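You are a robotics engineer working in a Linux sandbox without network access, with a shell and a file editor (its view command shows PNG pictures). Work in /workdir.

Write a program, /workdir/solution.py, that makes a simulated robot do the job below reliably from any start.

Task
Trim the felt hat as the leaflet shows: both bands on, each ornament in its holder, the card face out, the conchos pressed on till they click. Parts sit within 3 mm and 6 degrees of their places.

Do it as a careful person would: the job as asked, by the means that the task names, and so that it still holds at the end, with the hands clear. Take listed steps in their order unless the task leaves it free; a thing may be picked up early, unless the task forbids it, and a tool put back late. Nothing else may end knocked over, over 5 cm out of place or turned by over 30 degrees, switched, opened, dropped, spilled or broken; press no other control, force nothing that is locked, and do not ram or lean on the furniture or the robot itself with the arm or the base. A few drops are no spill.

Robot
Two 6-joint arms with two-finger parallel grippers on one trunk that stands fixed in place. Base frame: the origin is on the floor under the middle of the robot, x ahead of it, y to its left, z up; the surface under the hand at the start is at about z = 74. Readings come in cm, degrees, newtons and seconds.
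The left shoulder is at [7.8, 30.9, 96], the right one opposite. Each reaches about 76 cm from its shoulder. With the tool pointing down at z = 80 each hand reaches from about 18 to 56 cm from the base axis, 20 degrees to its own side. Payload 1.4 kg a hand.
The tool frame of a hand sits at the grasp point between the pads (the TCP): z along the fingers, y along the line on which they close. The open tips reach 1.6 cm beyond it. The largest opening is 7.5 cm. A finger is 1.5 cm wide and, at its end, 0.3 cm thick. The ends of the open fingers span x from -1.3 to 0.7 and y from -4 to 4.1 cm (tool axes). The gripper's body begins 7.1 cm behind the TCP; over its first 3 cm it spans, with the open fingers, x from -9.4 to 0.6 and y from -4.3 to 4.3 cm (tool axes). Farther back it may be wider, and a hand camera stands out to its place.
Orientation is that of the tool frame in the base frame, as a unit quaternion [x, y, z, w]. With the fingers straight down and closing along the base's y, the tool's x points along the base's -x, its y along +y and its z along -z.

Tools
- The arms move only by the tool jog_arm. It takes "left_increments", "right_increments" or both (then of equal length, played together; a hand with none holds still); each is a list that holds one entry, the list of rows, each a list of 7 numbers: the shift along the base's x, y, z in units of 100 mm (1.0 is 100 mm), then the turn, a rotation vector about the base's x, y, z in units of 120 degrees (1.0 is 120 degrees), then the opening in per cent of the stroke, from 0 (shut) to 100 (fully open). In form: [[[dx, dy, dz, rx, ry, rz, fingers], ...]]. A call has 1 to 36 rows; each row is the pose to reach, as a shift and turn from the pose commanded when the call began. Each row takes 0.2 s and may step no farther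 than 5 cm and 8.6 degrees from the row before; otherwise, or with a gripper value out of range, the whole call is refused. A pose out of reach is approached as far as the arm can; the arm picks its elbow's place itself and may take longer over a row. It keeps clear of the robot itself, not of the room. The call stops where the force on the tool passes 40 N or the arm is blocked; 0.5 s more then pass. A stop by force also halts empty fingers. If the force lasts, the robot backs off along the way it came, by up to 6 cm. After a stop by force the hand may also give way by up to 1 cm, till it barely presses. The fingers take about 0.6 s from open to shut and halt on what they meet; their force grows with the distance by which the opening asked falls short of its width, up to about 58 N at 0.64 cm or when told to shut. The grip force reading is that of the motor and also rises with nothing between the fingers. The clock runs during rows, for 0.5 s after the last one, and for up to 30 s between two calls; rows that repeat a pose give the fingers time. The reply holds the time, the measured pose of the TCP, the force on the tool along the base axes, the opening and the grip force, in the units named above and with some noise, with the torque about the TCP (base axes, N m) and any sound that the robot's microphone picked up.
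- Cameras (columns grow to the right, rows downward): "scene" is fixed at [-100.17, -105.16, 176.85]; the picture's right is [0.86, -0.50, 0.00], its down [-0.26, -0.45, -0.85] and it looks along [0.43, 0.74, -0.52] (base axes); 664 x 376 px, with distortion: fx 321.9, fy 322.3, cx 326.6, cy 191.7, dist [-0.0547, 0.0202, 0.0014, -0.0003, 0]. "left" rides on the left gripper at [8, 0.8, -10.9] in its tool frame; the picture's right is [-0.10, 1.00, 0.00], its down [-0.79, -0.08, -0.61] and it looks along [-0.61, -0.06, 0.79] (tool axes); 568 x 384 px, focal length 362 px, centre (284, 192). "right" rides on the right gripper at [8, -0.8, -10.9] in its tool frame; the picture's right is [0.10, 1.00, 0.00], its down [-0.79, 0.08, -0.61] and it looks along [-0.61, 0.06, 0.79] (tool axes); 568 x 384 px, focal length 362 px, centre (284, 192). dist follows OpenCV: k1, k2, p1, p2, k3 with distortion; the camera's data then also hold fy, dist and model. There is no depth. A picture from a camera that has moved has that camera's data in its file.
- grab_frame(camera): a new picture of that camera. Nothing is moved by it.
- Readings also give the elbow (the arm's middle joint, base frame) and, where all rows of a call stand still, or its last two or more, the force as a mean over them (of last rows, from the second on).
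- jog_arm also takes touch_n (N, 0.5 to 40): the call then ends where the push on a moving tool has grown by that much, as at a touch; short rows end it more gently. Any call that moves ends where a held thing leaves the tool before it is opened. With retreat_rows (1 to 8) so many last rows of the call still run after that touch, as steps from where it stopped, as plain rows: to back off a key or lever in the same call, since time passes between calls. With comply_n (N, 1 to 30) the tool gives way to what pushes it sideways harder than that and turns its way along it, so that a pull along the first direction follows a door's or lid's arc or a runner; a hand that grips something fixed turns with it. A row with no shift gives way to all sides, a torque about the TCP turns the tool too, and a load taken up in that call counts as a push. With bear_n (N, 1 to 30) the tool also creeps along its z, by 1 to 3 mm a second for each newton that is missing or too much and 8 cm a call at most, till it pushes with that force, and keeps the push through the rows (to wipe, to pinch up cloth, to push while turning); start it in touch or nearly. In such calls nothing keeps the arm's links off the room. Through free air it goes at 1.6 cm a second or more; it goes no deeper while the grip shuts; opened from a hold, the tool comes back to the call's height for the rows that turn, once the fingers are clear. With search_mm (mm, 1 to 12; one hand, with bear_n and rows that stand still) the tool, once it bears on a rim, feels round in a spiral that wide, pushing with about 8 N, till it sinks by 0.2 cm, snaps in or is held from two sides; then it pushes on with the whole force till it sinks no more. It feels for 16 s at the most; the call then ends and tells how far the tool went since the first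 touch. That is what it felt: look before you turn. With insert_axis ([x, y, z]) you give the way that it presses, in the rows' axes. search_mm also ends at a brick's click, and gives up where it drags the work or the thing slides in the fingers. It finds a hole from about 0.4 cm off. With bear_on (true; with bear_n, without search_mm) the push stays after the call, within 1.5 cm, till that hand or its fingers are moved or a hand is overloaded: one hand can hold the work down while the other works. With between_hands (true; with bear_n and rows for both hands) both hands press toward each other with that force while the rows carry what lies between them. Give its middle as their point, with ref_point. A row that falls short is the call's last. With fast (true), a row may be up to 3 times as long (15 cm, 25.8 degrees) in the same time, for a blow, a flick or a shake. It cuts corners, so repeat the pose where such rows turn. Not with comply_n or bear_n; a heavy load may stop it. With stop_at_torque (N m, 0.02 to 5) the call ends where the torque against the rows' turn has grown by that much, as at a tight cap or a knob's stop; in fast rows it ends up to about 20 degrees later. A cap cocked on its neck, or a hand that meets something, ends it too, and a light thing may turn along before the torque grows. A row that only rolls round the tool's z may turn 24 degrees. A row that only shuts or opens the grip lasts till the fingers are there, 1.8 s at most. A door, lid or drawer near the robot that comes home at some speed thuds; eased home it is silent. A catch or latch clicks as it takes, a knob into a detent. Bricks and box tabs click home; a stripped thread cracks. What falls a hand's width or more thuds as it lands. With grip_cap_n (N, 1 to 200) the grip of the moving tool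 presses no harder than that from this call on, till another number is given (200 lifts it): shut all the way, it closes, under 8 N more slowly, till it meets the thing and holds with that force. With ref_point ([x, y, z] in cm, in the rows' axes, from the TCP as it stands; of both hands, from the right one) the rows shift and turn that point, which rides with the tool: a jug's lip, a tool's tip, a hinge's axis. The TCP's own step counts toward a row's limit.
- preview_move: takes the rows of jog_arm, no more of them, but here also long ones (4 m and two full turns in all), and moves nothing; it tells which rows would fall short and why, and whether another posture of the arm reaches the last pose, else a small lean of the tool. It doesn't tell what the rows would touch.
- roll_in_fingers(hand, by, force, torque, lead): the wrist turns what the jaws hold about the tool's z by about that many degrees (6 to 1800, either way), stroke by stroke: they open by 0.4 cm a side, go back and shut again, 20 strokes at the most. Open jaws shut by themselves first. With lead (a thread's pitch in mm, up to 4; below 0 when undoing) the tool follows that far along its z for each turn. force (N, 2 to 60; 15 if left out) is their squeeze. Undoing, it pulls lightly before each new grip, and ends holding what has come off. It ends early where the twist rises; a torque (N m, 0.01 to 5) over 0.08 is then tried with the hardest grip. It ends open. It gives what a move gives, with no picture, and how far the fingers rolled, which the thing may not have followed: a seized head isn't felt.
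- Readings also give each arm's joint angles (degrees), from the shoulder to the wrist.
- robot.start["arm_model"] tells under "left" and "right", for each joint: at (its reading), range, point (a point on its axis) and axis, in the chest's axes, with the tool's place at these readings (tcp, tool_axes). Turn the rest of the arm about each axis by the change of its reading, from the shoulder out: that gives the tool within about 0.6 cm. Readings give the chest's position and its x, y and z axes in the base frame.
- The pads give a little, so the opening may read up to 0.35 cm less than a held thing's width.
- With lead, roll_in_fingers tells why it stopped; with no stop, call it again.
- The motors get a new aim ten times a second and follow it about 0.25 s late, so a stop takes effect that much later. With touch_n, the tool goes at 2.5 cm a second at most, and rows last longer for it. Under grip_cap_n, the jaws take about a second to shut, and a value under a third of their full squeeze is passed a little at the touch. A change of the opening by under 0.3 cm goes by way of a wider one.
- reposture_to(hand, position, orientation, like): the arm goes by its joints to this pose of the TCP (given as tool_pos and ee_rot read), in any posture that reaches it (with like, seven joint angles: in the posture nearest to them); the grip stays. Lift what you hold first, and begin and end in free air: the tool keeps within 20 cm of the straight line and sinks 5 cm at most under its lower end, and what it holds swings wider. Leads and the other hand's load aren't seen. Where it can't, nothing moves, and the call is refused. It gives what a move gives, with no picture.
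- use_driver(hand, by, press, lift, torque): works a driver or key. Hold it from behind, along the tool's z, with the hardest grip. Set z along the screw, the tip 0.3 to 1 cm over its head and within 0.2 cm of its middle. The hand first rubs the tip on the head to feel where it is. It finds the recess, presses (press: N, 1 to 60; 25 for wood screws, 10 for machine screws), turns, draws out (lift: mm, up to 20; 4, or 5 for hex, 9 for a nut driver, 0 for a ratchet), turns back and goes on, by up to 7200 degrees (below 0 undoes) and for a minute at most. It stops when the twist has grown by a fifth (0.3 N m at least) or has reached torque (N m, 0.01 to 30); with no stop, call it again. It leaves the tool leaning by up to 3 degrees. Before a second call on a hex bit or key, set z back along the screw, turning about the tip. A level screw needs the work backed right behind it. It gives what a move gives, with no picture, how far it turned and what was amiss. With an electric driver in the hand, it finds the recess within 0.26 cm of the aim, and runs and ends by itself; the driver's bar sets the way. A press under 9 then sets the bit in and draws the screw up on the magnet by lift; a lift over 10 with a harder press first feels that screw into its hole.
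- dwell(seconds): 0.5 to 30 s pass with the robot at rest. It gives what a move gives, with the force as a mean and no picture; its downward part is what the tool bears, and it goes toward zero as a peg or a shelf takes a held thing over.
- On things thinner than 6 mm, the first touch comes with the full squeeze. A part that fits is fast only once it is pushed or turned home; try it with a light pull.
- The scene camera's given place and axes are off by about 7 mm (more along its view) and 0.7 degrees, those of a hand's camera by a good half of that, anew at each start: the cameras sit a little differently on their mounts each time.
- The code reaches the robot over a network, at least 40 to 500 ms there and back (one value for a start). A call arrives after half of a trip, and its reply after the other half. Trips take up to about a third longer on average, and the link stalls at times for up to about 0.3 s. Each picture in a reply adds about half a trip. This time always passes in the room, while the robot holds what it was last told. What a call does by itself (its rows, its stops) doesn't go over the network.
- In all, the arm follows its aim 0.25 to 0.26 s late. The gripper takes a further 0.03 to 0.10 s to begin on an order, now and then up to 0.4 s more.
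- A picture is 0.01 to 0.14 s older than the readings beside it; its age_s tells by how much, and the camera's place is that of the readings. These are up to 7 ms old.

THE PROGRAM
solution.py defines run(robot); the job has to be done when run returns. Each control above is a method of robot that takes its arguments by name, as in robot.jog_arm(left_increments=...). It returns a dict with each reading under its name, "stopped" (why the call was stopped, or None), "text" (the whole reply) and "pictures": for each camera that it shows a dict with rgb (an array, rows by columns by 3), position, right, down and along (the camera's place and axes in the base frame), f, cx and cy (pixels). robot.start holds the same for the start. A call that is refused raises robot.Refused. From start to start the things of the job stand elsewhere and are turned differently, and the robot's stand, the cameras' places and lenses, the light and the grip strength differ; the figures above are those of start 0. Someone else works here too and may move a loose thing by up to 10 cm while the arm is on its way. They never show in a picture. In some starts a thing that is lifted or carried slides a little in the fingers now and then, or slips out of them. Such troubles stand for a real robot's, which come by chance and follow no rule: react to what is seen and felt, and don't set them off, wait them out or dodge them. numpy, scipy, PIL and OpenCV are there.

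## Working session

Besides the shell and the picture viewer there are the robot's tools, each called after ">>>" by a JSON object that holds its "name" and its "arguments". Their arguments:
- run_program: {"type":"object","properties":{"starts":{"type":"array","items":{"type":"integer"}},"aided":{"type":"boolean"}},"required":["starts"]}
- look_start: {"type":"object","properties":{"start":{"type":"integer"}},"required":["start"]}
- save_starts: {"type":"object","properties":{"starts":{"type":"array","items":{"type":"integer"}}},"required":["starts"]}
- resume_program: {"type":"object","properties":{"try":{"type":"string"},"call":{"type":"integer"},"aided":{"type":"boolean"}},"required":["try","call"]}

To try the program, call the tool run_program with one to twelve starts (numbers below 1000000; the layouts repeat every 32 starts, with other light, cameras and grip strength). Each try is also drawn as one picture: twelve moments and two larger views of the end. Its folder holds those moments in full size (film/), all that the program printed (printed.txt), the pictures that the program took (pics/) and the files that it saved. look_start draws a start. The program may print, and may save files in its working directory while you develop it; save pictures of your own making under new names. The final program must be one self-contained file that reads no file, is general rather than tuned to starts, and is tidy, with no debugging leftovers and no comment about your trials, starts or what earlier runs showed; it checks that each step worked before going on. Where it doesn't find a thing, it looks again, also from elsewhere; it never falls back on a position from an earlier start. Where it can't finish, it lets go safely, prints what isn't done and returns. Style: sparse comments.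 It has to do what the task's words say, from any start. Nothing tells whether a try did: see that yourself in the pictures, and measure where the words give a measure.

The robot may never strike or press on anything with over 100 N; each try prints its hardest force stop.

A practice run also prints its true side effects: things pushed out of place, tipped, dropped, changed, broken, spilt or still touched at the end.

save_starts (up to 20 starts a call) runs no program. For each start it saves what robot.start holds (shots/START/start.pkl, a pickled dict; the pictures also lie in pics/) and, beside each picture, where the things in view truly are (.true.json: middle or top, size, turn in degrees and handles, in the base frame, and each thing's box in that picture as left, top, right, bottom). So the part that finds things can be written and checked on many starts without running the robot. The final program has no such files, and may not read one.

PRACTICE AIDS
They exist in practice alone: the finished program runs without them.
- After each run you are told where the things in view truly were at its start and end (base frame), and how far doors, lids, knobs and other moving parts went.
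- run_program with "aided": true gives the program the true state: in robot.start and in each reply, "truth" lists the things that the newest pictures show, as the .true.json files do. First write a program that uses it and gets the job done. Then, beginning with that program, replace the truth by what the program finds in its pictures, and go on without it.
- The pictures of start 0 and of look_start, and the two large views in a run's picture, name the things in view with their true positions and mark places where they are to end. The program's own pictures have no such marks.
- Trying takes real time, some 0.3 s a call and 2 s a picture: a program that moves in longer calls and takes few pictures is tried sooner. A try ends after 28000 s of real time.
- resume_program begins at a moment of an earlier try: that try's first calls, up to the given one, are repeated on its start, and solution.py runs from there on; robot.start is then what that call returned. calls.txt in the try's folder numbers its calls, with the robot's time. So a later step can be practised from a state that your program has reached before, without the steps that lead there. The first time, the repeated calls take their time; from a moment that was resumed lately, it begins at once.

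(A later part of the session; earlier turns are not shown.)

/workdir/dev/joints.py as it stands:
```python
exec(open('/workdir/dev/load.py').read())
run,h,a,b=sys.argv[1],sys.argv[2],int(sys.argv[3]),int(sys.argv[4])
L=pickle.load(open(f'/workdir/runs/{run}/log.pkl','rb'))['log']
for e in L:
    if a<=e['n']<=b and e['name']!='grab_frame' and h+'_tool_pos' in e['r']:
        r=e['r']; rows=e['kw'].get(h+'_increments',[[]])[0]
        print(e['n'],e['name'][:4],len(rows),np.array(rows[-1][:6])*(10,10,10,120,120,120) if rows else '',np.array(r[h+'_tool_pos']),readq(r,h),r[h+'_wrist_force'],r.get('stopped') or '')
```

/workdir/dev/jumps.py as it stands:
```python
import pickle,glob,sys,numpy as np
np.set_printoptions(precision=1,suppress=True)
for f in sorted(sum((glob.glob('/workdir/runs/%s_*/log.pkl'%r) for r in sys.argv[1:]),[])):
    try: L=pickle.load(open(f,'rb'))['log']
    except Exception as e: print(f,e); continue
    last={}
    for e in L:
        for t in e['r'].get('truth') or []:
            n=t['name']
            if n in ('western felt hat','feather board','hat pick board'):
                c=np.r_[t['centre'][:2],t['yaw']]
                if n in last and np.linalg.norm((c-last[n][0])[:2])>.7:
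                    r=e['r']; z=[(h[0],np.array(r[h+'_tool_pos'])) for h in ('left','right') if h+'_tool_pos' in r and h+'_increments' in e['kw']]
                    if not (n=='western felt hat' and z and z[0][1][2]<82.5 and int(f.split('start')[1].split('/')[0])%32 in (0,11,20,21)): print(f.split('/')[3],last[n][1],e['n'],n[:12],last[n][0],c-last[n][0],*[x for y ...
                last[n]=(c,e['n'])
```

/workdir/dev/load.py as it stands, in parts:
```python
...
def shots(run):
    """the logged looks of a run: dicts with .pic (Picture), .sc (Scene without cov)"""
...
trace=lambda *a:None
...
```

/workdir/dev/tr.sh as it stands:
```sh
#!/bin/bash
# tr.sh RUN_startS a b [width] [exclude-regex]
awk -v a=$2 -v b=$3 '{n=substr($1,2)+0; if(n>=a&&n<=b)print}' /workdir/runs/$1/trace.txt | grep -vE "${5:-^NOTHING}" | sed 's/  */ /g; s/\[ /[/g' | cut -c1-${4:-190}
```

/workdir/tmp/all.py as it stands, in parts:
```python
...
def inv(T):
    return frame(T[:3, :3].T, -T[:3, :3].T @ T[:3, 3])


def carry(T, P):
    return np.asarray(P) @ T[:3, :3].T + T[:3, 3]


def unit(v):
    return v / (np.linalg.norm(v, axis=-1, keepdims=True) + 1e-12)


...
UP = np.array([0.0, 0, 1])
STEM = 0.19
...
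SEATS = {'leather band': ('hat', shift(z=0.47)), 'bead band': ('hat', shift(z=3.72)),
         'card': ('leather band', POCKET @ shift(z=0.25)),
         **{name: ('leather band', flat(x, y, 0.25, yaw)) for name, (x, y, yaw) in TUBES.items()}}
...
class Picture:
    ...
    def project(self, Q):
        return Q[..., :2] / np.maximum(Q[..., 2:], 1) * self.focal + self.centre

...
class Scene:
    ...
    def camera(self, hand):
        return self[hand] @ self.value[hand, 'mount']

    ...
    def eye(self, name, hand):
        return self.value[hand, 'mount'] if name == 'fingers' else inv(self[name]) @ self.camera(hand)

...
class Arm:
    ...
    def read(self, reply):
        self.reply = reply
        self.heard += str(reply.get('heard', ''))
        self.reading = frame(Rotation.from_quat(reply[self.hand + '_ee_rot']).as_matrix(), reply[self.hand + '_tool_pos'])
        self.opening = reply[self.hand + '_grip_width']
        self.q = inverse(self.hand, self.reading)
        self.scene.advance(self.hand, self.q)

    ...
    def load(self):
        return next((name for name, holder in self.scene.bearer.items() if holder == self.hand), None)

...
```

```bash
cd /workdir; dev/tr.sh 040_start278 1245 1320 190 
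```

```text
[1246 1421s] sight teal feather 24/26 teal 50/70 hat 16/18 [-19.66 11.95 0.07 -1.99 1.77 16.05] | [-25.15 10.68 7.5 ] 3.00 3 74.80
[1246 1421s] plan teal 8.38 180.00 20.00 8.80 0 25 4.00 | [-25.15 10.68 7.5 ] 3.00 3 74.80
[1249 1430s] take teal teal 20/34 leather 17/24 pick bo 14/26 hat 49/51 | [-25.15 10.68 7.5 ] 3.00 3 74.80
[1252 1433s] take teal teal 24/42 leather 15/20 pick bo 12/25 hat 43/46 | [-25.15 10.68 7.5 ] 3.00 3 74.80
[1261 1447s] grip teal 0.09 [0.03 -0.02 0.04 0.61 -0.43 -0.38] | [-25.16 10.58 7.7 ] 29.00 2 75.00
[1262 1449s] draw teal 0.40 [0.07 0.01 0.4 0.06 0.03 -0.06] 48.44 ((44.20 19.60 75.90) -84.00 0 (74.00 77.80)) | [-25.36 10.49 8.1 ] 28.00 1 75.40
[1263 1450s] draw teal 1.40 [0.07 -0.1 1.32 -0.07 -0.17 0.06] 47.54 ((44.20 19.60 75.90) -84.00 0 (74.00 77.80)) | [-25.36 10.49 9. ] 28.00 1 76.30
[1264 1451s] draw teal 2.40 [-0.03 0.05 2.04 0.05 0.02 -0.16] 46.05 ((44.20 19.60 75.90) -84.00 0 (74.00 77.80)) | [-25.37 10.39 9.8 ] 28.00 1 77.10
[1265 1453s] draw teal 3.40 [0.12 -0.04 3.61 -0.05 -0.35 -0.07] 42.66 ((44.20 19.60 75.90) -84.00 0 (74.00 77.80)) | [-25.36 10.49 11.5 ] 28.00 1 78.80
[1266 1454s] draw teal 4.40 [0.1 0.02 4.58 0. -0.23 -0.03] 39.37 ((44.20 19.60 75.90) -84.00 0 (74.00 77.80)) | [-25.36 10.49 12.4 ] 28.00 1 79.70
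[1267 1454s] drawn teal True 12 0 12 | [-25.37 10.39 12.4 ] 28.00 1 79.70
[1269 1459s] tip teal [282.97 49.52] 0.56 | [-27.21 5.88 12.7 ] 28.00 1 80.10
[1271 1463s] look teal leather 54/80 pick bo 0/36 hat 25/30 | [-11.74 -6.54 13.4 ] -12.00 4 80.70
[1271 1463s] tip teal [283.97 49.47] 0.83 | [-11.74 -6.54 13.4 ] -12.00 4 80.70
[1273 1465s] look teal leather 49/80 pick bo 0/35 hat 26/30 | [-11.21 -6.17 12.6 ] -12.00 4 79.90
[1273 1465s] tip teal [284.07 51.46] 0.77 | [-11.21 -6.17 12.6 ] -12.00 4 79.90
[1277 1470s] look teal leather 45/76 pick bo 0/33 hat 26/29 | [-9.99 -5.63 11.3 ] -13.00 4 78.60
[1284 1477s] peck teal (0 0) 0 [-0.08 -0.15 -1.36] | [-9.5 -5.96 9.6 ] -13.00 3 76.90
[1285 1477s] look teal leather 54/81 pick bo 0/21 hat 25/28 | [-9.5 -5.96 9.5 ] -13.00 3 76.80
[1285 1477s] in teal [-0.01 -0.19 -1.33] | [-9.5 -5.96 9.5 ] -13.00 3 76.80
[1287 1480s] release teal [-0. -0.16 0.38 1.69 -2.36 -0.33] | [-9.5 -5.86 8.7 ] -13.00 4 76.00
[1292 1493s] sight teal feather 37/38 teal 0/76 leather 75/132 hat 42/45 [0. 0. 0. 0. 0. 0.] | [-6.25 -7.03 3.9 ] -85.00 77 75.70
[1294 1497s] sight teal feather 53/56 teal 0/73 leather 29/61 hat 28/31 [0. 0. 0. 0. 0. 0.] | [-6.25 -7.03 3.9 ] -85.00 77 75.70
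[1296 1502s] sight teal teal 0/72 leather 103/158 pick bo 44/46 hat 64/70 [0. 0. 0. 0. 0. 0.] | [-6.25 -7.03 3.9 ] -85.00 77 75.70
[1298 1507s] sight teal feather 36/37 teal 0/68 leather 99/153 hat 61/64 [0. 0. 0. 0. 0. 0.] | [-6.25 -7.03 3.9 ] -85.00 77 75.70
[1298 1507s] FAILED teal the teal is not seated | [-6.25 -7.03 3.9 ] -85.00 77 75.70
[1300 1512s] sight teal feather 29/29 teal 0/66 hat 19/21 [-19.67 12.06 0.08 -0.23 0.18 15.74] | [-6.25 -7.03 3.9 ] -85.00 77 75.70
[1302 1516s] sight teal feather 49/55 teal 0/68 [-19.68 12.06 0.08 -0.23 0.18 15.75] | [-6.25 -7.03 3.9 ] -85.00 77 75.70
[1304 1521s] sight teal feather 15/16 teal 0/68 hat 48/49 [-19.67 12.05 0.08 -0.23 0.18 15.74] | [-6.25 -7.03 3.9 ] -85.00 77 75.70
[1306 1524s] sight teal feather 32/33 teal 0/68 hat 19/22 [-19.67 12.05 0.08 -0.23 0.18 15.74] | [-6.25 -7.03 3.9 ] -85.00 77 75.70
[1306 1524s] FAILED teal the teal has fallen | [-6.25 -7.03 3.9 ] -85.00 77 75.70
[1308 1528s] sight pheasant feather 35/37 pheasan 50/68 [-28.99 3.82 0.13 -5.76 -3.15 21.06] | [-37.11 9.91 8.1 ] -11.00 2 74.80
[1308 1528s] plan pheasant 3.14 -0.00 5.00 9.00 0 0 0.00 | [-37.11 9.91 8.1 ] -11.00 2 74.80
[1311 1536s] take pheasant feather 27/27 pheasan 0/27 | [-37.11 9.91 8.1 ] -11.00 2 74.80
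[1313 1538s] take pheasant feather 25/25 pheasan 0/26 | [-37.1 10.01 8.1 ] -11.00 2 74.80
```

```bash
cd /workdir; export OMP_NUM_THREADS=1; cat dev/src/37_tip.py; cat dev/zoom.py dev/ov.py; python3 dev/joints.py 040_start280 right 1429 1441; grep -n "TUBES =" -A4 dev/src/20_models.py
```

```text
class Tip:
    """Where the end of a held stem shows in the hand's pictures: a belief over a grid of pixels laid along the stem."""

    GRID = np.stack(np.mgrid[-26:40.1:0.5, -16:16.1:0.5], 2)

    def __init__(self, scene, name, picture, *held):
        self.scene, self.name, self.held = scene, name, held
        scene.put(name, *held)
        eye, kind = scene.eye(name, picture.hand), KINDS[name]
        edges = scene.in_view(name, picture, eye)
        top = edges[edges[:, 18] == STEM, 2].max(initial=1)
        Q = carry(inv(eye), np.outer((0, top, kind.neck), UP))
        end, last, neck = picture.project(Q)
        way = unit(neck - end)
        self.half, self.length = STEM * picture.focal / Q[0, 2], max(np.linalg.norm(last - end), 6)
        self.pixels = (end + self.GRID @ (way, (way[1], -way[0]))).astype(np.float32)
        J = self.jacobian(picture)[1] @ scene.seen_motion(name, picture.hand)
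        distance = ((self.pixels - end) @ np.linalg.inv(J @ scene.cov @ J.T + 2 * np.eye(2)) * (self.pixels - end)).sum(2)
        self.static, self.belief, self.pixel = 0, np.exp(-distance / 2), end
        self.slipped = np.exp(-distance / 18) * (self.GRID[..., 0] < max(self.length - 6, 4))
        self.update(picture)
        elsewhere = np.linalg.norm(self.pixels - self.pixel, axis=2) > 5
        self.static = elsewhere * np.maximum(cv2.dilate(self.score(picture), np.ones((5, 5))) - 0.5, 0)

    def jacobian(self, picture):
        u, _, J = sight(edge((0, 0, 0), UP, 'ground', 'ground'), self.scene.eye(self.name, picture.hand), picture)
        return u[0], J[0]

    def score(self, picture):
        """How much each pixel looks like the round end of two parallel edges."""
        patch = np.log(cv2.remap(picture.rgb, self.pixels, None, cv2.INTER_CUBIC, borderMode=cv2.BORDER_REPLICATE).clip(0) + 25)
        along, across = np.gradient(patch, 0.5, axis=(0, 1))
        half = self.half

        def at(M, s, t):
            return cv2.warpAffine(M, np.array([[1.0, 0, -2 * t], [0, 1, -2 * s]]), M.shape[::-1], borderMode=cv2.BORDER_REPLICATE)

        def ridge(angle):
            c, s = np.cos(angle), np.sin(angle)
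            n, t = np.linalg.norm(c * across + s * along, axis=2), np.linalg.norm(c * along - s * across, axis=2)
            crest = np.minimum(n / (np.maximum(at(n, s, c), at(n, -s, -c)) + 1e-4), 1)
            return np.tanh(n / 0.04) * (crest * n / (n + t + 0.01)) ** 2

        sides = (at(ridge(0), 0, half) + at(ridge(0), 0, -half)) / 2
        body = np.mean([at(sides, s, 0) for s in np.arange(half, min(self.length, 16))], 0)
        beyond = np.mean([at(sides, s, 0) for s in range(-4, 1)], 0)
        cap = np.mean([at(ridge(a), 1.15 * half * (1 - np.sin(a)), -half * np.cos(a) * (0.55 + 0.45 * abs(np.cos(a))))
                       for a in np.radians(range(30, 151, 20))], 0)
        step = np.tanh(np.linalg.norm(cv2.blur(along, (int(2 * half) | 1, 1)), axis=2) / 0.12)
        cut = np.max([at(step, s, 0) for s in np.arange(half + 1, max(min(self.length - 1.5, 12), half + 2))], 0)
        score = body - 0.6 * beyond + 1.2 * cap - 0.5 * cut
        if self.name in FEATHERS:
            vane = np.exp(-np.square(hue(np.exp(patch) - 25) - hue(np.array(COLOUR[self.name]))).sum(2) / 0.3)
            score += 0.5 * np.mean([at(vane, self.length + s, 0) - at(vane, self.length - s, 0) for s in range(2, 6)], 0)
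        return score

    def update(self, picture):
        """Weigh a picture, and turn the held thing in the scene so that its stem ends at the likeliest pixel."""
        scene, hand = self.scene, picture.hand
        if not scene.clear_line(scene.camera(hand)[:3, 3], scene[self.name][:3, 3], margin=-0.02):
            return
        belief = cv2.GaussianBlur(self.belief, (0, 0), 1)
        self.belief = (belief / belief.sum() + 0.01 * self.slipped / self.slipped.sum()) * np.exp(8 * (self.score(picture) - self.static))
        self.pixel = self.pixels.reshape(-1, 2)[self.belief.argmax()]
        scene.put(self.name, *self.held)
        (u, J), A = self.jacobian(picture), scene.seen_motion(self.name, hand)
        gain = A @ scene.cov @ A.T @ J.T
        move = gain @ np.linalg.solve(J @ gain + 0.1 * np.eye(2), self.pixel - u)
        scene.value[self.name] = scene.value[self.name] @ screw(move)
exec(open('/workdir/dev/load.py').read())
# usage: start:n ... -> zoomed raw + overlay around the tool tip
R=os.environ.get('R','033'); C={}; out=[]; out2=[]; k=int(os.environ.get('K',4)); x0,y0,w,h=eval(os.environ.get('B','237,30,100,110'))
for a in sys.argv[1:]:
    st,n=a.split(':')
    if st not in C: C[st]=shots(f'{R}_start{st}')[0]
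    s=min(C[st],key=lambda s:abs(s['n']-int(n)))
    for o,I in ((out,cv2.resize(s['data']['rgb'],None,fx=k,fy=k,interpolation=cv2.INTER_CUBIC)),(out2,overlay(s['sc'],s['pic'],k))):
        I=np.ascontiguousarray(I[y0*k:(y0+h)*k,x0*k:(x0+w)*k]); cv2.putText(I,'%s:%d'%(st,s['n']),(3,14),0,.55,(0,255,0),2); o.append(I)
tile(out+out2,len(out))
exec(open('/workdir/dev/load.py').read())
# usage: [raw] cols start:n ... (run prefix from env R) -> overlays of whole pictures
R=os.environ.get('R','028'); C={}; out=[]; raw='raw' in sys.argv; k=float(os.environ.get('K',1.0))
for a in sys.argv[1:]:
    if ':' not in a: continue
    st,n=a.split(':')
    if st not in C: C[st]=shots(f'{R}_start{st}')[0]
    s=min(C[st],key=lambda s:abs(s['n']-int(n)))
    I=cv2.resize(s['data']['rgb'],None,fx=k,fy=k,interpolation=cv2.INTER_CUBIC) if raw else overlay(s['sc'],s['pic'],k)
    cv2.putText(I,'%s:%d %s'%(st,s['n'],s['hand']),(3,14),0,.55,(0,255,0),2); out.append(I)
    print(st,s['n'],' '.join('%s %d/%d'%(k[:8],*v) for k,v in s['counts'].items() if v[1]))
tile(out,int(os.environ.get('C',3)))
1430 jog_ 3 [ 0.48 -0.11 -2.68 -2.03  0.3  -2.76] [ 53.38 -46.9   84.19] [-22.84  62.84  39.84  74.49  -4.26 -67.46] [2.1, -1.1, 1.9] 
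1432 jog_ 6 [-0.65 -0.8  -1.71  1.18  3.56  1.83] [ 53.06 -47.21  82.19] [-23.11  69.55  31.34  79.36  -4.71 -66.09] [-7.7, 5.1, -0.2] 
1433 jog_ 1 [ 0.57  0.49  0.42  0.81 -2.06 -0.49] [ 52.84 -46.9   81.08] [-22.96  70.44  32.22  78.75  -4.5  -66.2 ] [9.0, -4.0, 0.0] 
1434 jog_ 1 [-0.12 -0.35  0.63 -1.38  0.63  0.84] [ 53.46 -47.15  82.38] [-22.93  69.77  30.44  79.24  -4.53 -66.  ] [-5.0, 1.9, 0.0] 
1436 jog_ 1 [-0.06  0.01 -0.68 -0.06  0.03  0.44] [ 52.6  -46.79  80.76] [-22.93  70.61  32.66  78.73  -4.51 -65.61] [8.3, -2.7, -0.5] 
1437 jog_ 1 [ 0.11 -0.04  0.72 -0.08 -0.05 -0.63] [ 53.72 -47.32  83.27] [-22.87  69.19  29.48  79.66  -4.84 -65.68] [-8.9, 3.4, 0.3] 
1438 jog_ 1 [-0.05  0.22 -0.73  0.44 -0.24 -0.01] [ 53.29 -47.12  82.33] [-22.86  70.17  29.76  80.    -4.83 -65.76] [5.3, -2.7, 2.6] 
1439 jog_ 2 [0. 0. 0. 0. 0. 0.] [ 53.3  -47.04  82.  ] [-22.89  69.8   31.29  78.82  -4.47 -65.72] [-1.2, -0.4, -0.7] 
1440 jog_ 2 [0. 0. 0. 0. 0. 0.] [ 53.22 -47.    81.22] [-22.85  70.24  32.21  77.86  -4.56 -65.62] [9.7, -4.1, 0.8] 
1441 jog_ 9 [-0.22 -0.67  1.37  3.19 -7.11  0.96] [ 52.66 -47.4   81.88] [-25.    61.55  48.13  67.13   0.11 -62.97] [9.4, -4.1, -0.5] 
13:TUBES = {'pheasant': (-10.49, -2.84, -17.7), 'teal': (-8.86, -5.66, -12.6), 'red': (-6.41, -7.77, -8.3),
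14-         'flower': (-3.52, -9.06, -4), 'star': (6.18, -7.92, 7.4), 'heart': (9.02, -5.47, 12.7),
15-         'daisy': (10.66, -2.29, 18.4)}
16-POCKET = flat(0.645, -9.44, 0, 1)
17-STUDS = np.array([(12.92, -4.44), (13.83, 0), (12.92, 4.44)])
```

```bash
cd /workdir; export OMP_NUM_THREADS=1; R=040 K=4 B=237,10,90,110 python3 dev/zoom.py 278:1269 278:1271 278:1277 278:1285;  python3 dev/joints.py 040_start278 left 1250 1290
```

```text
1250 jog_ 6 [ 0.2   0.51  0.15 -1.54 -3.19  0.66] [57.16 11.43 91.13] [-18.77  50.97  48.23  56.43 -12.75 -36.45] [10.6, -3.4, 1.8] 
1251 jog_ 1 [-0.07 -0.32  0.43 -0.3  -0.18 -0.93] [57.18 11.21 91.41] [-18.9   50.87  47.88  56.53 -13.02 -36.44] [1.9, -0.7, -2.0] 
1253 jog_ 9 [-0.08  0.87 -9.58  5.21  9.52  0.33] [57.1  11.43 84.27] [-18.85  63.58  38.52  61.35 -12.56 -36.51] [-9.7, 1.6, 1.1] 
1254 jog_ 1 [ 0.16 -0.24  0.52 -0.15 -1.15  0.31] [56.86 11.46 83.66] [-18.91  63.84  39.32  61.   -12.54 -36.48] [-1.8, 1.3, -0.6] 
1255 jog_ 1 [ 0.4  -0.11  0.77 -0.1  -0.97  0.05] [57.84 11.19 85.23] [-19.    63.49  36.81  61.18 -12.04 -36.49] [-2.6, 1.4, -0.6] 
1257 jog_ 1 [-0.39  0.06 -0.8   0.19  0.9   0.77] [56.93 11.5  83.38] [-19.01  63.65  40.32  59.93 -11.93 -36.17] [7.0, -1.9, -0.6] 
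1258 jog_ 1 [ 0.09 -0.14  0.74 -0.3  -0.35 -1.51] [57.66 11.22 84.87] [-19.01  63.48  37.57  60.87 -12.05 -36.27] [-5.3, 1.4, -0.2] 
1259 jog_ 1 [-0.06  0.2  -0.75  0.55  0.18  0.88] [57.18 11.47 84.03] [-19.04  63.56  39.09  60.65 -11.72 -36.43] [5.2, -2.0, 0.6] 
1260 jog_ 2 [0. 0. 0. 0. 0. 0.] [57.   11.63 83.34] [-18.97  63.66  40.39  59.85 -11.64 -36.51] [-4.0, 1.1, -1.0] 
1261 jog_ 2 [0. 0. 0. 0. 0. 0.] [57.01 11.65 83.35] [-18.95  63.67  40.34  59.89 -11.65 -36.54] [-4.2, 1.9, -1.8] 
1262 jog_ 5 [-0.04  0.46  1.23 -3.28 -2.27 -0.79] [56.87 12.01 83.8 ] [-18.09  59.1   48.44  54.5  -13.5  -37.03] [9.8, -3.9, -0.7] 
1263 jog_ 3 [-0.11 -0.3   1.67  0.09  0.08  0.78] [56.83 11.92 84.72] [-18.18  58.49  47.54  55.73 -13.49 -36.8 ] [0.0, -0.2, -3.5] 
1264 jog_ 3 [-0.23  0.47 -1.17  1.02  1.9  -0.72] [56.76 12.05 85.43] [-18.09  58.41  46.05  57.6  -13.51 -37.13] [-6.9, 1.0, -1.8] 
1265 jog_ 3 [-0.28 -0.25  0.36  0.12  1.    0.84] [56.86 11.98 87.01] [-18.14  58.34  42.66  60.66 -13.44 -37.  ] [-9.8, 2.8, -1.2] 
1266 jog_ 3 [ 0.03  0.11  0.96 -0.51  0.27  0.14] [56.87 12.04 87.98] [-18.08  58.89  39.37  63.53 -13.42 -37.02] [-11.6, 3.5, -1.8] 
1268 jog_ 14 [-4.31  1.83  2.62 -0.16 -3.26 -0.81] [52.09 13.67 88.43] [-17.97  42.06  68.73  51.16 -13.55 -37.13] [7.6, -3.1, -0.5] 
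1270 jog_ 16 [-12.79 -16.99   0.46   3.5   -2.39 -41.65] [40.02 -3.06 89.19] [-43.44  38.35  72.98  53.03 -14.05 -53.37] [5.7, -4.8, 0.1] 
1272 jog_ 3 [ 0.8  -1.22 -2.45 -0.3   0.27 -0.05] [40.42 -3.56 88.22] [-43.5   40.06  72.39  51.67 -14.17 -53.26] [-4.8, 4.6, -0.5] 
1274 jog_ 3 [ 0.4  -0.35 -0.68  2.37  0.45  1.08] [40.9  -4.57 87.55] [-44.1   43.55  67.89  53.16 -13.78 -53.18] [-5.8, 7.2, -1.7] 
1275 jog_ 1 [ 0.16 -0.35 -0.74 -1.53  0.47 -0.66] [40.88 -4.56 86.97] [-44.    44.38  67.69  53.18 -14.11 -53.39] [-5.3, 5.0, -0.9] 
1276 jog_ 1 [ 0.15 -0.17  1.09 -1.07 -0.61  0.69] [41.   -4.71 87.01] [-43.97  44.25  67.91  52.5  -14.27 -53.25] [-0.6, 0.5, -0.3] 
1278 jog_ 1 [-0.18  0.1  -0.03  0.1   0.17 -1.64] [41.03 -4.84 87.03] [-44.01  44.29  67.84  52.3  -14.41 -53.25] [0.3, -0.4, -0.5] 
1279 jog_ 1 [-0.09 -0.01 -0.   -0.02  0.61  2.12] [41.   -4.83 87.03] [-43.94  44.37  67.68  52.47 -14.6  -52.98] [0.5, -0.3, 0.4] 
1280 jog_ 1 [ 0.14  0.15 -0.01  0.43 -0.3   0.24] [41.01 -4.81 87.04] [-43.96  44.35  67.69  52.45 -14.44 -52.72] [0.9, -1.2, 0.2] 
1281 jog_ 1 [-0.28 -0.61 -1.77  1.57 -0.44 -0.65] [40.83 -5.41 86.86] [-44.73  44.45  68.04  51.28 -14.03 -52.58] [-0.7, 1.8, 2.2] 
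1282 jog_ 1 [ 0.1   0.53 -0.43  0.7   0.36 -0.32] [40.85 -5.32 86.21] [-44.75  45.34  67.86  51.25 -13.72 -52.52] [-3.1, 3.2, 0.8] 
1283 jog_ 1 [-0.07 -0.17 -0.39 -0.23  0.33 -1.47] [40.86 -5.25 85.82] [-44.69  45.76  67.95  51.18 -13.8  -53.28] [-3.5, 3.1, 1.0] 
1284 jog_ 1 [ 0.28 -0.05 -0.37  0.03 -0.26  2.09] [40.78 -5.15 85.22] [-44.69  46.49  67.96  51.11 -13.68 -52.86] [-4.0, 3.4, 1.3] 
1286 jog_ 1 [ 0.06  0.02 -0.6   0.36  0.09  0.07] [40.94 -5.22 84.92] [-44.69  46.93  67.88  50.57 -13.42 -52.55] [-1.5, 2.0, 1.3] 
1287 jog_ 1 [-0.06 -0.15 -0.3  -0.28  0.33 -0.72] [40.85 -5.2  84.38] [-44.69  47.52  68.01  50.34 -13.65 -52.75] [-3.8, 2.9, -0.4] 
1288 jog_ 2 [0. 0. 0. 0. 0. 0.] [41.02 -5.37 84.39] [-44.71  47.52  68.07  49.69 -13.56 -52.67] [-4.6, 4.5, 0.7] 
1289 jog_ 20 [-0.21  0.49  9.99 -0.98 -0.88 -0.25] [40.73 -4.89 92.81] [-44.54  44.3   54.52  66.38 -13.61 -52.75] [-3.5, 2.5, -2.6] 
1290 jog_ 21 [ -6.15  -2.33  -1.02 -15.73   0.15 102.34] [34.66 -7.06 91.39] [-55.8   32.99  77.7   50.9   22.18  56.66] [4.7, -6.5, 1.0] 
```

View /workdir/tmp/a.png

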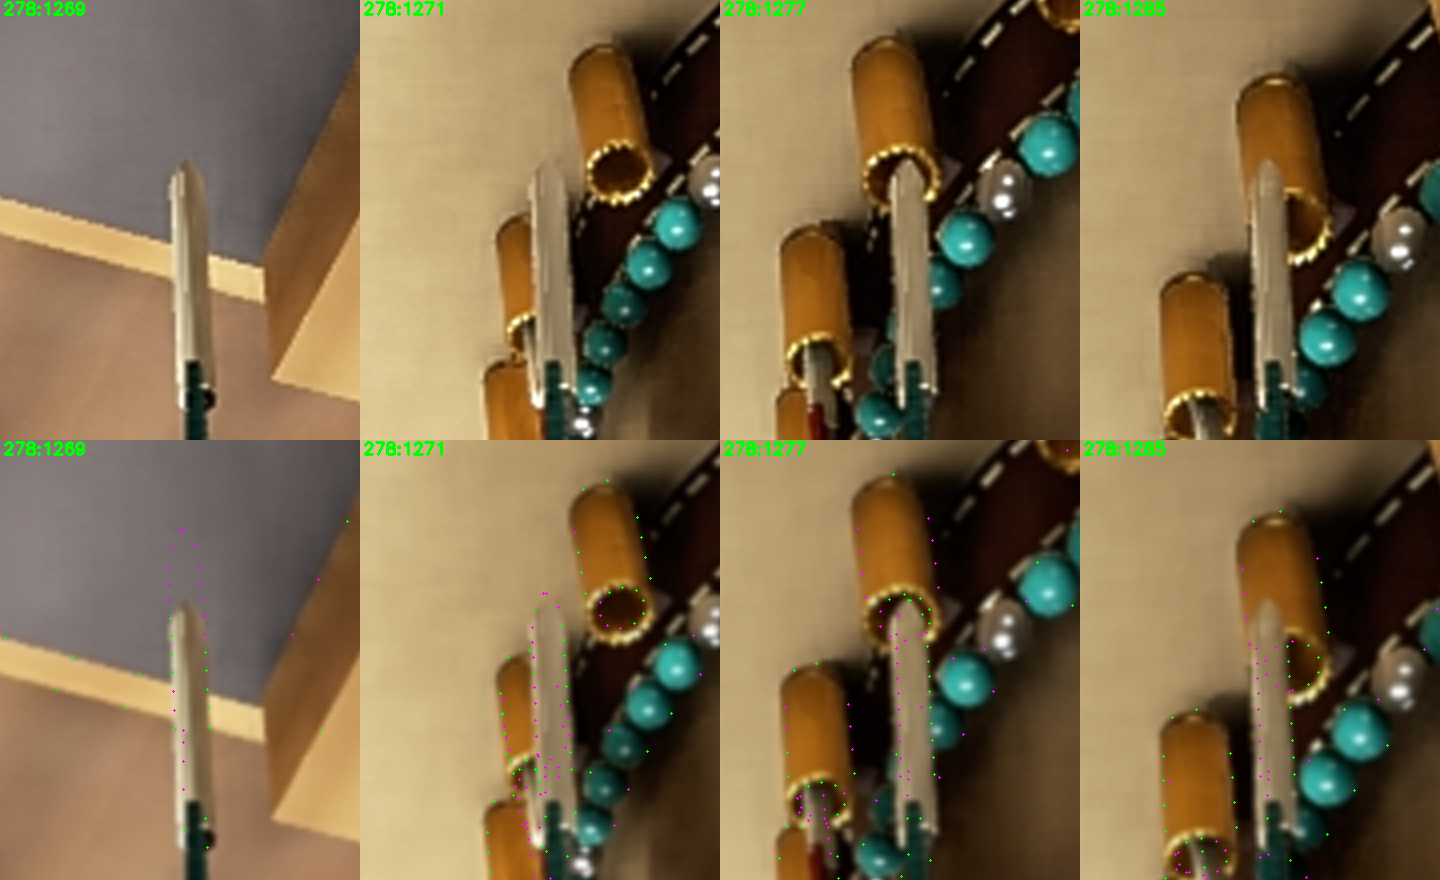

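```bash
cd /workdir; export OMP_NUM_THREADS=1; R=040 K=4 B=237,0,90,160 python3 dev/zoom.py 280:1682 280:1691 280:1461 280:1485;  python3 dev/joints.py 040_start280 left 1680 1700; python3 - <<'E'
import cv2
a=cv2.imread('/workdir/tmp/a.png'); cv2.imwrite('/workdir/tmp/a.png',a[:640])
E
```

```text
1680 jog_ 1 [ 0.47 -0.29  2.22 -1.61 -1.98  1.27] [36.75 -7.07 84.96] [-46.02  38.59  84.23  36.09 -22.96 -45.2 ] [4.1, -2.4, -2.4] 
1681 jog_ 1 [ 0.04  0.28 -0.05  0.65 -0.64 -1.25] [36.84 -7.12 85.05] [-46.03  38.46  84.29  35.87 -22.89 -45.48] [1.9, -3.4, -2.3] 
1683 jog_ 1 [-0.07 -0.26 -1.04 -0.17  1.02  0.23] [37.01 -7.29 85.12] [-46.05  38.43  84.3   35.28 -22.81 -45.52] [1.3, -2.4, 0.5] 
1684 jog_ 1 [-0.07  0.31 -0.1   0.98  0.64  1.89] [37.   -7.31 85.13] [-46.    38.41  84.38  35.04 -22.87 -44.51] [3.3, -2.5, -0.7] 
1685 jog_ 1 [-0.28  0.13 -0.06  0.03  0.14 -2.07] [36.99 -7.26 85.11] [-46.    38.34  84.52  35.04 -22.82 -44.87] [0.5, -0.8, -0.7] 
1686 jog_ 1 [-0.15 -0.83 -1.59  0.91 -0.68  1.04] [36.95 -7.69 84.98] [-46.76  38.59  84.42  34.28 -21.69 -44.64] [-1.2, 3.2, 2.5] 
1687 jog_ 1 [ 0.21  0.25 -0.37 -0.1   0.46 -0.42] [37.13 -7.63 84.63] [-46.59  39.13  84.29  34.02 -21.59 -44.6 ] [-1.0, -0.3, 2.4] 
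1688 jog_ 1 [-0.28  0.08 -0.1  -0.12  1.19 -0.17] [37.02 -7.63 84.3 ] [-46.6   39.61  84.17  34.15 -21.86 -44.8 ] [-2.8, 2.1, 0.8] 
1689 jog_ 1 [ 0.01  0.01 -0.29  0.13 -0.31 -1.3 ] [37.   -7.64 84.12] [-46.68  39.86  84.11  34.18 -21.81 -45.36] [-2.5, 2.5, 0.7] 
1690 jog_ 1 [ 0.11 -0.23 -0.15 -0.23  0.23  1.51] [36.94 -7.63 83.75] [-46.68  40.33  84.13  34.01 -21.91 -45.24] [-1.6, 3.1, 0.5] 
1692 jog_ 1 [-0.17 -0.12 -0.37 -0.34  0.37 -1.12] [36.97 -7.66 83.33] [-46.64  40.86  84.24  33.44 -21.98 -44.94] [-1.7, 2.8, 1.8] 
1693 jog_ 1 [ 0.03 -0.   -0.43  0.07  0.21  0.29] [36.99 -7.78 83.04] [-46.72  41.32  84.14  33.07 -21.98 -45.03] [-1.8, 1.8, 2.0] 
1694 jog_ 1 [-0.15  0.17 -0.34  0.66  0.06 -0.82] [36.91 -7.79 82.7 ] [-46.76  41.71  84.25  32.83 -22.12 -45.18] [-1.8, 2.2, 1.8] 
1695 jog_ 1 [-0.03  0.01 -0.32  0.09 -0.12 -0.56] [36.97 -7.74 82.5 ] [-46.71  42.02  84.13  32.91 -22.12 -45.87] [-1.2, 2.0, 0.9] 
1696 jog_ 1 [-0.02  0.01 -0.01  0.02  0.39  0.52] [36.97 -7.72 82.46] [-46.65  42.12  84.04  33.05 -22.28 -46.02] [-1.5, 2.3, 1.9] 
1697 jog_ 1 [ 0.01  0.01  0.01 -0.05  0.09 -0.12] [36.96 -7.72 82.45] [-46.66  42.12  84.06  33.02 -22.25 -45.92] [-1.4, 1.7, 2.3] 
1698 jog_ 2 [0. 0. 0. 0. 0. 0.] [36.68 -7.84 82.22] [-46.68  42.44  84.12  32.95 -23.2  -45.97] [-1.3, 2.0, 1.7] 
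1699 jog_ 20 [-0.19  0.15 10.98 -1.79 -2.24  0.22] [36.25 -7.32 90.7 ] [-46.61  35.53  75.77  48.12 -23.25 -46.09] [0.1, 0.1, -3.4] 
```

View /workdir/tmp/a.png

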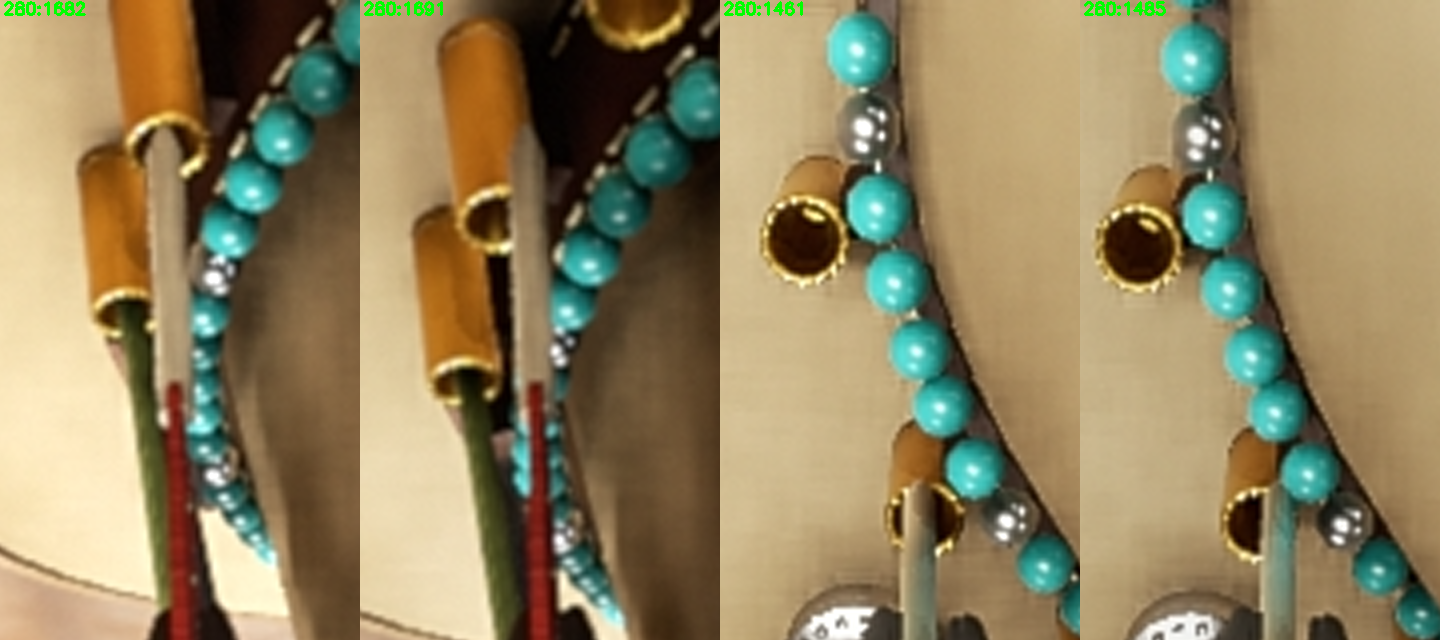

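```bash
cd /workdir; export OMP_NUM_THREADS=1; cat > dev/ins.py <<'E'
exec(open('/workdir/dev/load.py').read())
import re
rows=[]
for run in sorted(sum((glob.glob('/workdir/runs/%s_*'%r) for r in sys.argv[1:]),[])):
    if not os.path.exists(run+'/log.pkl'): continue
    lines=open(run+'/trace.txt').read().splitlines()
    ins=[(k,int(l.split()[0][1:]),l.split()[3]) for k,l in enumerate(lines) if len(l.split())>3 and l.split()[2]=='in']
    if not ins: continue
    try: S=shots(os.path.basename(run))[0]
    except Exception as e: print(run,e); continue
    idx={s['n']:i for i,s in enumerate(S)}
    for k,n,name in ins:
        nxt=next((l.split()[2] for l in lines[k+1:] if l.split()[2] in('peck','DONE','FAILED')),'?')
        if n not in idx: continue
        s=S[idx[n]]; sc=s['sc']; eye=sc.eye(name,s['hand'])
        P=(inv(sc['leather band']@SEATS[name][1])@sc[name])[:3,3]-2.55*UP
        cam=(inv(sc['leather band']@SEATS[name][1])@sc.camera(s['hand']))[:3,3]; w=unit(cam*(1,1,0))
        Q=carry(inv(eye),np.outer((0,3),UP)); u=s['pic'].project(Q); way=unit(u[1]-u[0])
        G=np.stack(np.mgrid[-10:30.1:0.5,-12:12.1:0.5],2); px=(u[0]+G@(way,(way[1],-way[0]))).astype(np.float32)
        pa=[cv2.remap(t['pic'].rgb,px,None,cv2.INTER_CUBIC,borderMode=cv2.BORDER_REPLICATE) for t in (S[idx[n]-1],s)]
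        rows.append(dict(run=os.path.basename(run),n=n,name=name,next=nxt,along=P@w,side=P@np.cross(w,UP),z=P[2],pa=pa,slope=np.hypot(*cam[:2])/(cam[2]-2.55),half=STEM*s['pic'].focal/Q[0,2]))
pickle.dump(rows,open('/workdir/tmp/ins.pkl','wb'))
E
timeout 560 python3 dev/ins.py 035 036 037 040; python3 - <<'E'
import pickle,numpy as np
R=pickle.load(open('/workdir/tmp/ins.pkl','rb'))
ok=[r for r in R if r['next']=='DONE']
print(len(R),len(ok))
for k in ('along','side','z','slope'): print(k,np.round(np.percentile([r[k] for r in ok],[0,1,5,25,50,75,95,99,100]),2))
for r in R:
    if r['next']!='DONE' or abs(r['side'])>.22: print(r['run'],r['n'],r['name'],r['next'],*[round(r[k],2) for k in ('along','side','z','slope')])
E
```

```text
163 145
along [-0.27 -0.18 -0.12 -0.03  0.02  0.07  0.17  0.2   0.21]
side [-0.19 -0.13 -0.1  -0.05  0.    0.04  0.09  0.14  0.2 ]
z [-1.72 -1.64 -1.46 -1.33 -1.18 -1.01 -0.86 -0.75 -0.68]
slope [0.19 0.27 0.33 0.41 0.51 0.62 0.93 1.13 1.15]
035_start224 1113 flower FAILED 0.11 0.02 -1.39 0.62
035_start224 1170 teal FAILED 0.03 -0.06 -1.29 0.89
035_start224 1222 pheasant FAILED -0.01 0.1 -1.04 0.49
035_start244 643 daisy FAILED 0.05 0.13 -0.89 1.02
040_start276 642 daisy FAILED -0.08 0.07 -0.94 0.93
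040_start278 1285 teal FAILED 0.01 -0.19 -1.33 0.7
040_start280 1094 star peck 0.1 -0.52 -0.97 1.24
040_start280 1125 star peck -0.27 -0.61 -1.17 1.26
040_start280 1210 star peck -0.05 -0.6 -1.11 1.29
040_start280 1318 star peck -0.18 -0.48 -0.85 1.07
040_start280 1332 star peck -0.15 -0.55 -0.88 1.05
040_start280 1344 star peck 0.09 -0.53 -0.81 1.11
040_start280 1357 star peck -0.13 -0.5 -0.84 1.08
040_start280 1373 star peck -0.21 -0.46 -0.81 1.04
040_start280 1461 heart peck -0.03 -0.09 -1.32 0.41
040_start280 1472 heart peck 0.18 -0.17 -1.09 0.39
040_start280 1485 heart FAILED 0.11 0.27 -1.14 0.39
040_start280 1691 red FAILED 0.22 0.39 -0.83 1.13
```

```bash
cd /workdir; dev/tr.sh 040_start276 640 680 170 "s. (draw) "; python3 - <<'E'
import pickle,numpy as np,cv2
R=pickle.load(open('/workdir/tmp/ins.pkl','rb'))
ok=[r for r in R if r['next']=='DONE'][::4][:36]; bad=[r for r in R if r['next']!='DONE']
bad=bad[:7]+bad[-5:]
ims=[]
for r in bad+ok:
    I=cv2.resize(np.hstack(r['pa']).clip(0,255).astype(np.uint8),None,fx=1.3,fy=1.6); I[:,-3:]=0
    cv2.putText(I,'%s %.1f'%(r['name'][:4],r['z']),(1,10),0,.4,(0,255,0),1); ims.append(I)
cv2.imwrite('/workdir/tmp/a.png',np.vstack([np.hstack(ims[i:i+12]) for i in range(0,48,12)])[...,::-1])
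E
```

```text
[641 1016s] peck daisy (0 0) 0 [0.06 0.07 -0.95] | [10.49 -2.17 5.9 ] 38.00 0 76.60
[642 1016s] look daisy leather 0/15 pick bo 59/59 hat 12/15 | [10.49 -2.17 5.9 ] 38.00 0 76.60
[642 1016s] in daisy [0.05 0.09 -0.94] | [10.49 -2.17 5.9 ] 38.00 0 76.60
[647 1022s] FAILED daisy the hat is not where it was | [10.59 -2.18 4.5 ] 18.00 1 75.10
[652 1036s] found hat [43.61 -20.19 74. ] -84.77 | ((43.40 -20.30 79.60) -85.00 0 (74.00 85.20))
[655 1043s] check feather 34/34 leather 140/186 hat 93/104
[657 1050s] look daisy pick bo 67/68 hat 17/19 | [11.15 -3.43 9.3 ] 37.00 0 80.00
[657 1050s] tip daisy [284.78 40.66] 0.59 | [11.15 -3.43 9.3 ] 37.00 0 80.00
[659 1052s] look daisy leather 0/12 pick bo 64/65 hat 14/19 | [10.77 -3.19 8.2 ] 37.00 0 78.80
[659 1052s] tip daisy [285.21 41.69] 0.79 | [10.77 -3.19 8.2 ] 37.00 0 78.80
[664 1057s] look daisy leather 0/14 pick bo 62/63 hat 14/18 | [10. -2.91 7.4 ] 37.00 0 78.00
[670 1063s] peck daisy (0 0) 0 [0.09 -0.01 -1.1 ] | [10.49 -2.17 5.7 ] 39.00 1 76.30
[671 1063s] look daisy leather 0/14 pick bo 61/61 hat 13/15 | [10.49 -2.17 5.7 ] 39.00 1 76.30
[671 1063s] in daisy [0.01 0.06 -1.1 ] | [10.49 -2.17 5.7 ] 39.00 1 76.30
[676 1069s] look daisy pick bo 43/54 | [10.6 -2.08 4.5 ] 19.00 1 75.10
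[677 1071s] release daisy [0.07 -0. 0.29 -0.07 0.26 -0.09] | [10.59 -2.18 4.5 ] 18.00 1 75.10
```

View /workdir/tmp/a.png

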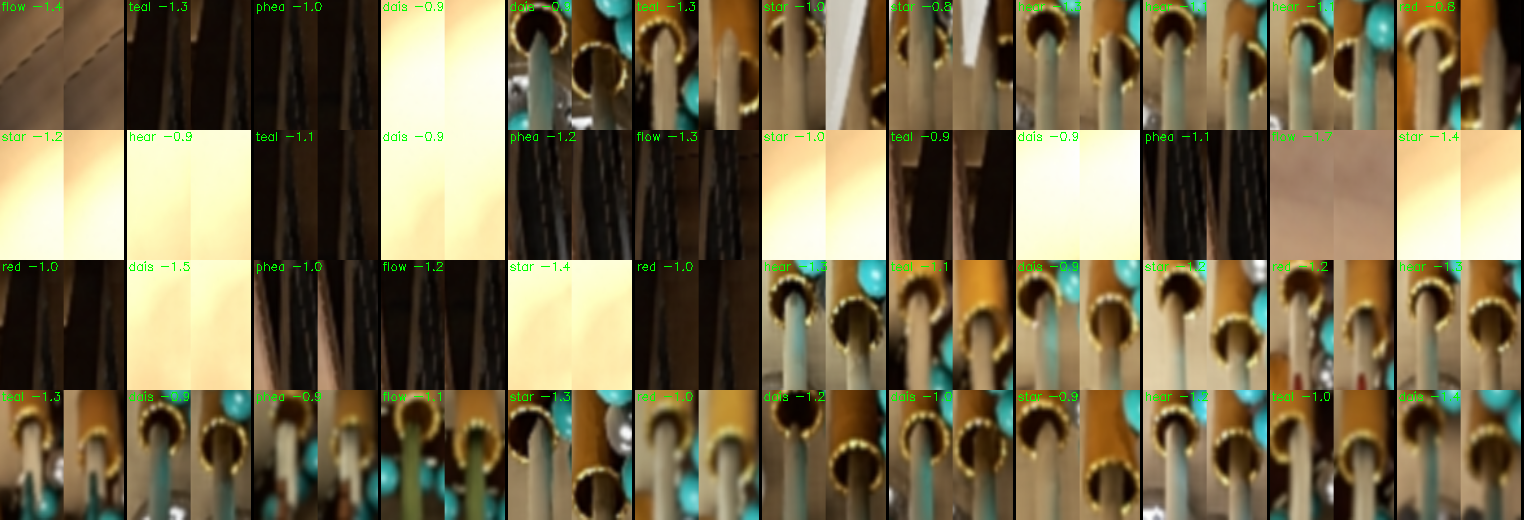

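```bash
cd /workdir; grep -H "slipped" runs/0[2-4]*/trace.txt | cut -c1-160; echo; grep -c "grip" runs/0[2-4]*/trace.txt | awk -F: '{s+=$2; if($2>10)n++} END{print s,n}'; dev/tr.sh 040_start285 340 440 200 "s. (draw|refit) "
```

```text
runs/040_start283/trace.txt:[205 397s] FAILED concho 1 the concho 1 slipped out of the fingers

780 46
[372 420s] fetch concho 1 2.50 left 30.00
[375 451s] take concho 1 feather 78/79 concho 20/20
[379 455s] take concho 1 feather 66/66 concho 22/26
[384 461s] grip concho 1 2.27 [-0.03 0.01 0.12 -0.2 -0.6 -0.07]
[391 465s] relay concho 1 0.89 left [26. 16. 74.]
[408 497s] take concho 1 feather 0/16 leather 0/51 hat 0/65 concho 21/40
[410 500s] take concho 1 feather 0/16 leather 0/41 hat 0/55 concho 25/40
[419 512s] grip concho 1 0.06 [0.1 0.02 0.75 0.5 -0.07 0. ]
[421 515s] FAILED concho 1 the concho 1 is not where it was
[430 540s] inspect concho 1 ((62 0) (60 0)) [28.89 16.1 74.01] ([29.4 15.9 74.5] 0)
```

```bash
cd /workdir; export OMP_NUM_THREADS=1; python3 dev/jumps.py 040; grep -H "plan drag" runs/040*/trace.txt | sed 's/  */ /g' | cut -c1-200
```

```text
040_start257 267 268 western felt [ 48.3  -7.9 -89. ] [-1.4 -4.3  3. ] l [59.  15.5 75.4]
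040_start257 267 268 feather boar [ 42.8  24.5 -95. ] [ -0.5  -5.3 -13. ] l [59.  15.5 75.4]
040_start257 1111 1112 feather boar [  42.1   19.  -108. ] [-2.3 -1.   6. ] l [67.5 14.3 75.2]
040_start257 1373 1374 feather boar [  40.3   18.1 -104. ] [-0.9  2.   3. ] l [51.5 10.5 86.1]
040_start278 177 178 feather boar [ 41.7  18.1 -86. ] [ 0.9  0.3 -1. ] l [50.  23.8 78.8]
040_start278 440 441 feather boar [ 42.5  18.3 -87. ] [ 0.3 -1.  -2. ] l [57.9 26.8 76.8]
040_start278 644 645 feather boar [ 42.8  17.3 -89. ] [1.1 3.  6. ] l [58.7 26.9 75.8]
040_start280 1565 1566 western felt [ 48.2 -18.1 -88. ] [-1.4  1.6 -1. ] r [ 53.1 -22.7  81.2]
040_start280 1580 1581 western felt [ 46.8 -16.5 -89. ] [-1.4  1.1  0. ] r [ 52.9 -19.7  80.9]
040_start280 1595 1596 western felt [ 45.4 -15.4 -89. ] [-0.8  0.4  0. ] r [ 52.6 -17.6  81. ]
040_start282 485 486 feather boar [ 40.8  17.1 -90. ] [0.4 0.8 2. ] l [57.1  6.4 76.5]
040_start282 662 663 western felt [ 47.5 -13.6 -90. ] [-0.7 -3.4 -2. ] l [65.2  6.8 92.5]
040_start282 662 663 feather boar [ 41.2  17.9 -88. ] [ 15.3  -1.  -61. ] l [65.2  6.8 92.5]
040_start282 938 939 western felt [ 47.  -17.2 -91. ] [-0.7  1.6  0. ] r [ 50.9 -23.   81.1]
040_start285 391 392 western felt [ 39.    1.4 -91. ] [-0.5 -2.5  0. ] l [27.7 16.  78.3]
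040_start285 391 392 feather boar [ 31.5  32.6 -94. ] [ 1.1 -3.2 -8. ] l [27.7 16.  78.3]
runs/040_start257/trace.txt:[255 348s] plan drag concho 1 left (7.98) [-0. -8. 0.] -25 (90 18 (-25 -11.25))
runs/040_start257/trace.txt:[928 999s] plan drag concho 2 left (2.22) [-7.73 2.07 0. ] 42 (90 0 (42 18.90))
runs/040_start257/trace.txt:[1097 1214s] plan drag concho 3 left (13.60) [-10.63 -2.85 0. ] 54 (90 28 (54 24.30))
runs/040_start257/trace.txt:[1213 1294s] plan drag concho 3 left (2.61) [-7.73 2.07 0. ] 48 (-90 0 (48 21.60))
runs/040_start257/trace.txt:[1358 1378s] plan drag concho 3 left (1.94) [-5.31 1.42 0. ] 35 (-90 0 (35 15.75))
runs/040_start278/trace.txt:[428 604s] plan drag concho 3 left (4.51) [ 0.91 -3.38 0. ] 0 (90 18 (0 0))
runs/040_start278/trace.txt:[632 670s] plan drag concho 3 left (6.07) [0.91 3.38 0. ] -25 (-90 10 (-25 -18.75))
runs/040_start278/trace.txt:[820 762s] plan drag concho 3 left (1.64) [0. 3.5 0. ] 0 (-90 18 (0 0))
runs/040_start280/trace.txt:[373 466s] plan drag concho 2 left (1.42) [-3.5 0. 0. ] 35 (-90 0 (35 26.25))
runs/040_start280/trace.txt:[538 632s] plan drag concho 3 left (5.35) [-3.03 1.75 0. ] 35 (90 0 (35 26.25))
runs/040_start280/trace.txt:[638 691s] plan drag concho 3 left (4.58) [-3.38 0.91 0. ] 35 (90 28 (35 26.25))
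runs/040_start280/trace.txt:[754 747s] plan drag concho 3 left (3.14) [-3.5 0. 0. ] 26 (-90 -10 (26 11.70))
runs/040_start282/trace.txt:[474 590s] plan drag concho 3 left (6.43) [1.75 3.03 0. ] 0 (-90 18 (0 0))
runs/040_start282/trace.txt:[661 712s] plan drag concho 3 left (7.12) [0.91 3.38 0. ] 0 (-90 18 (0 0))
runs/040_start283/trace.txt:[538 639s] plan drag concho 3 right (4.93) [2.47 2.47 0. ] -25 (-90 0 (-25 -25))
```

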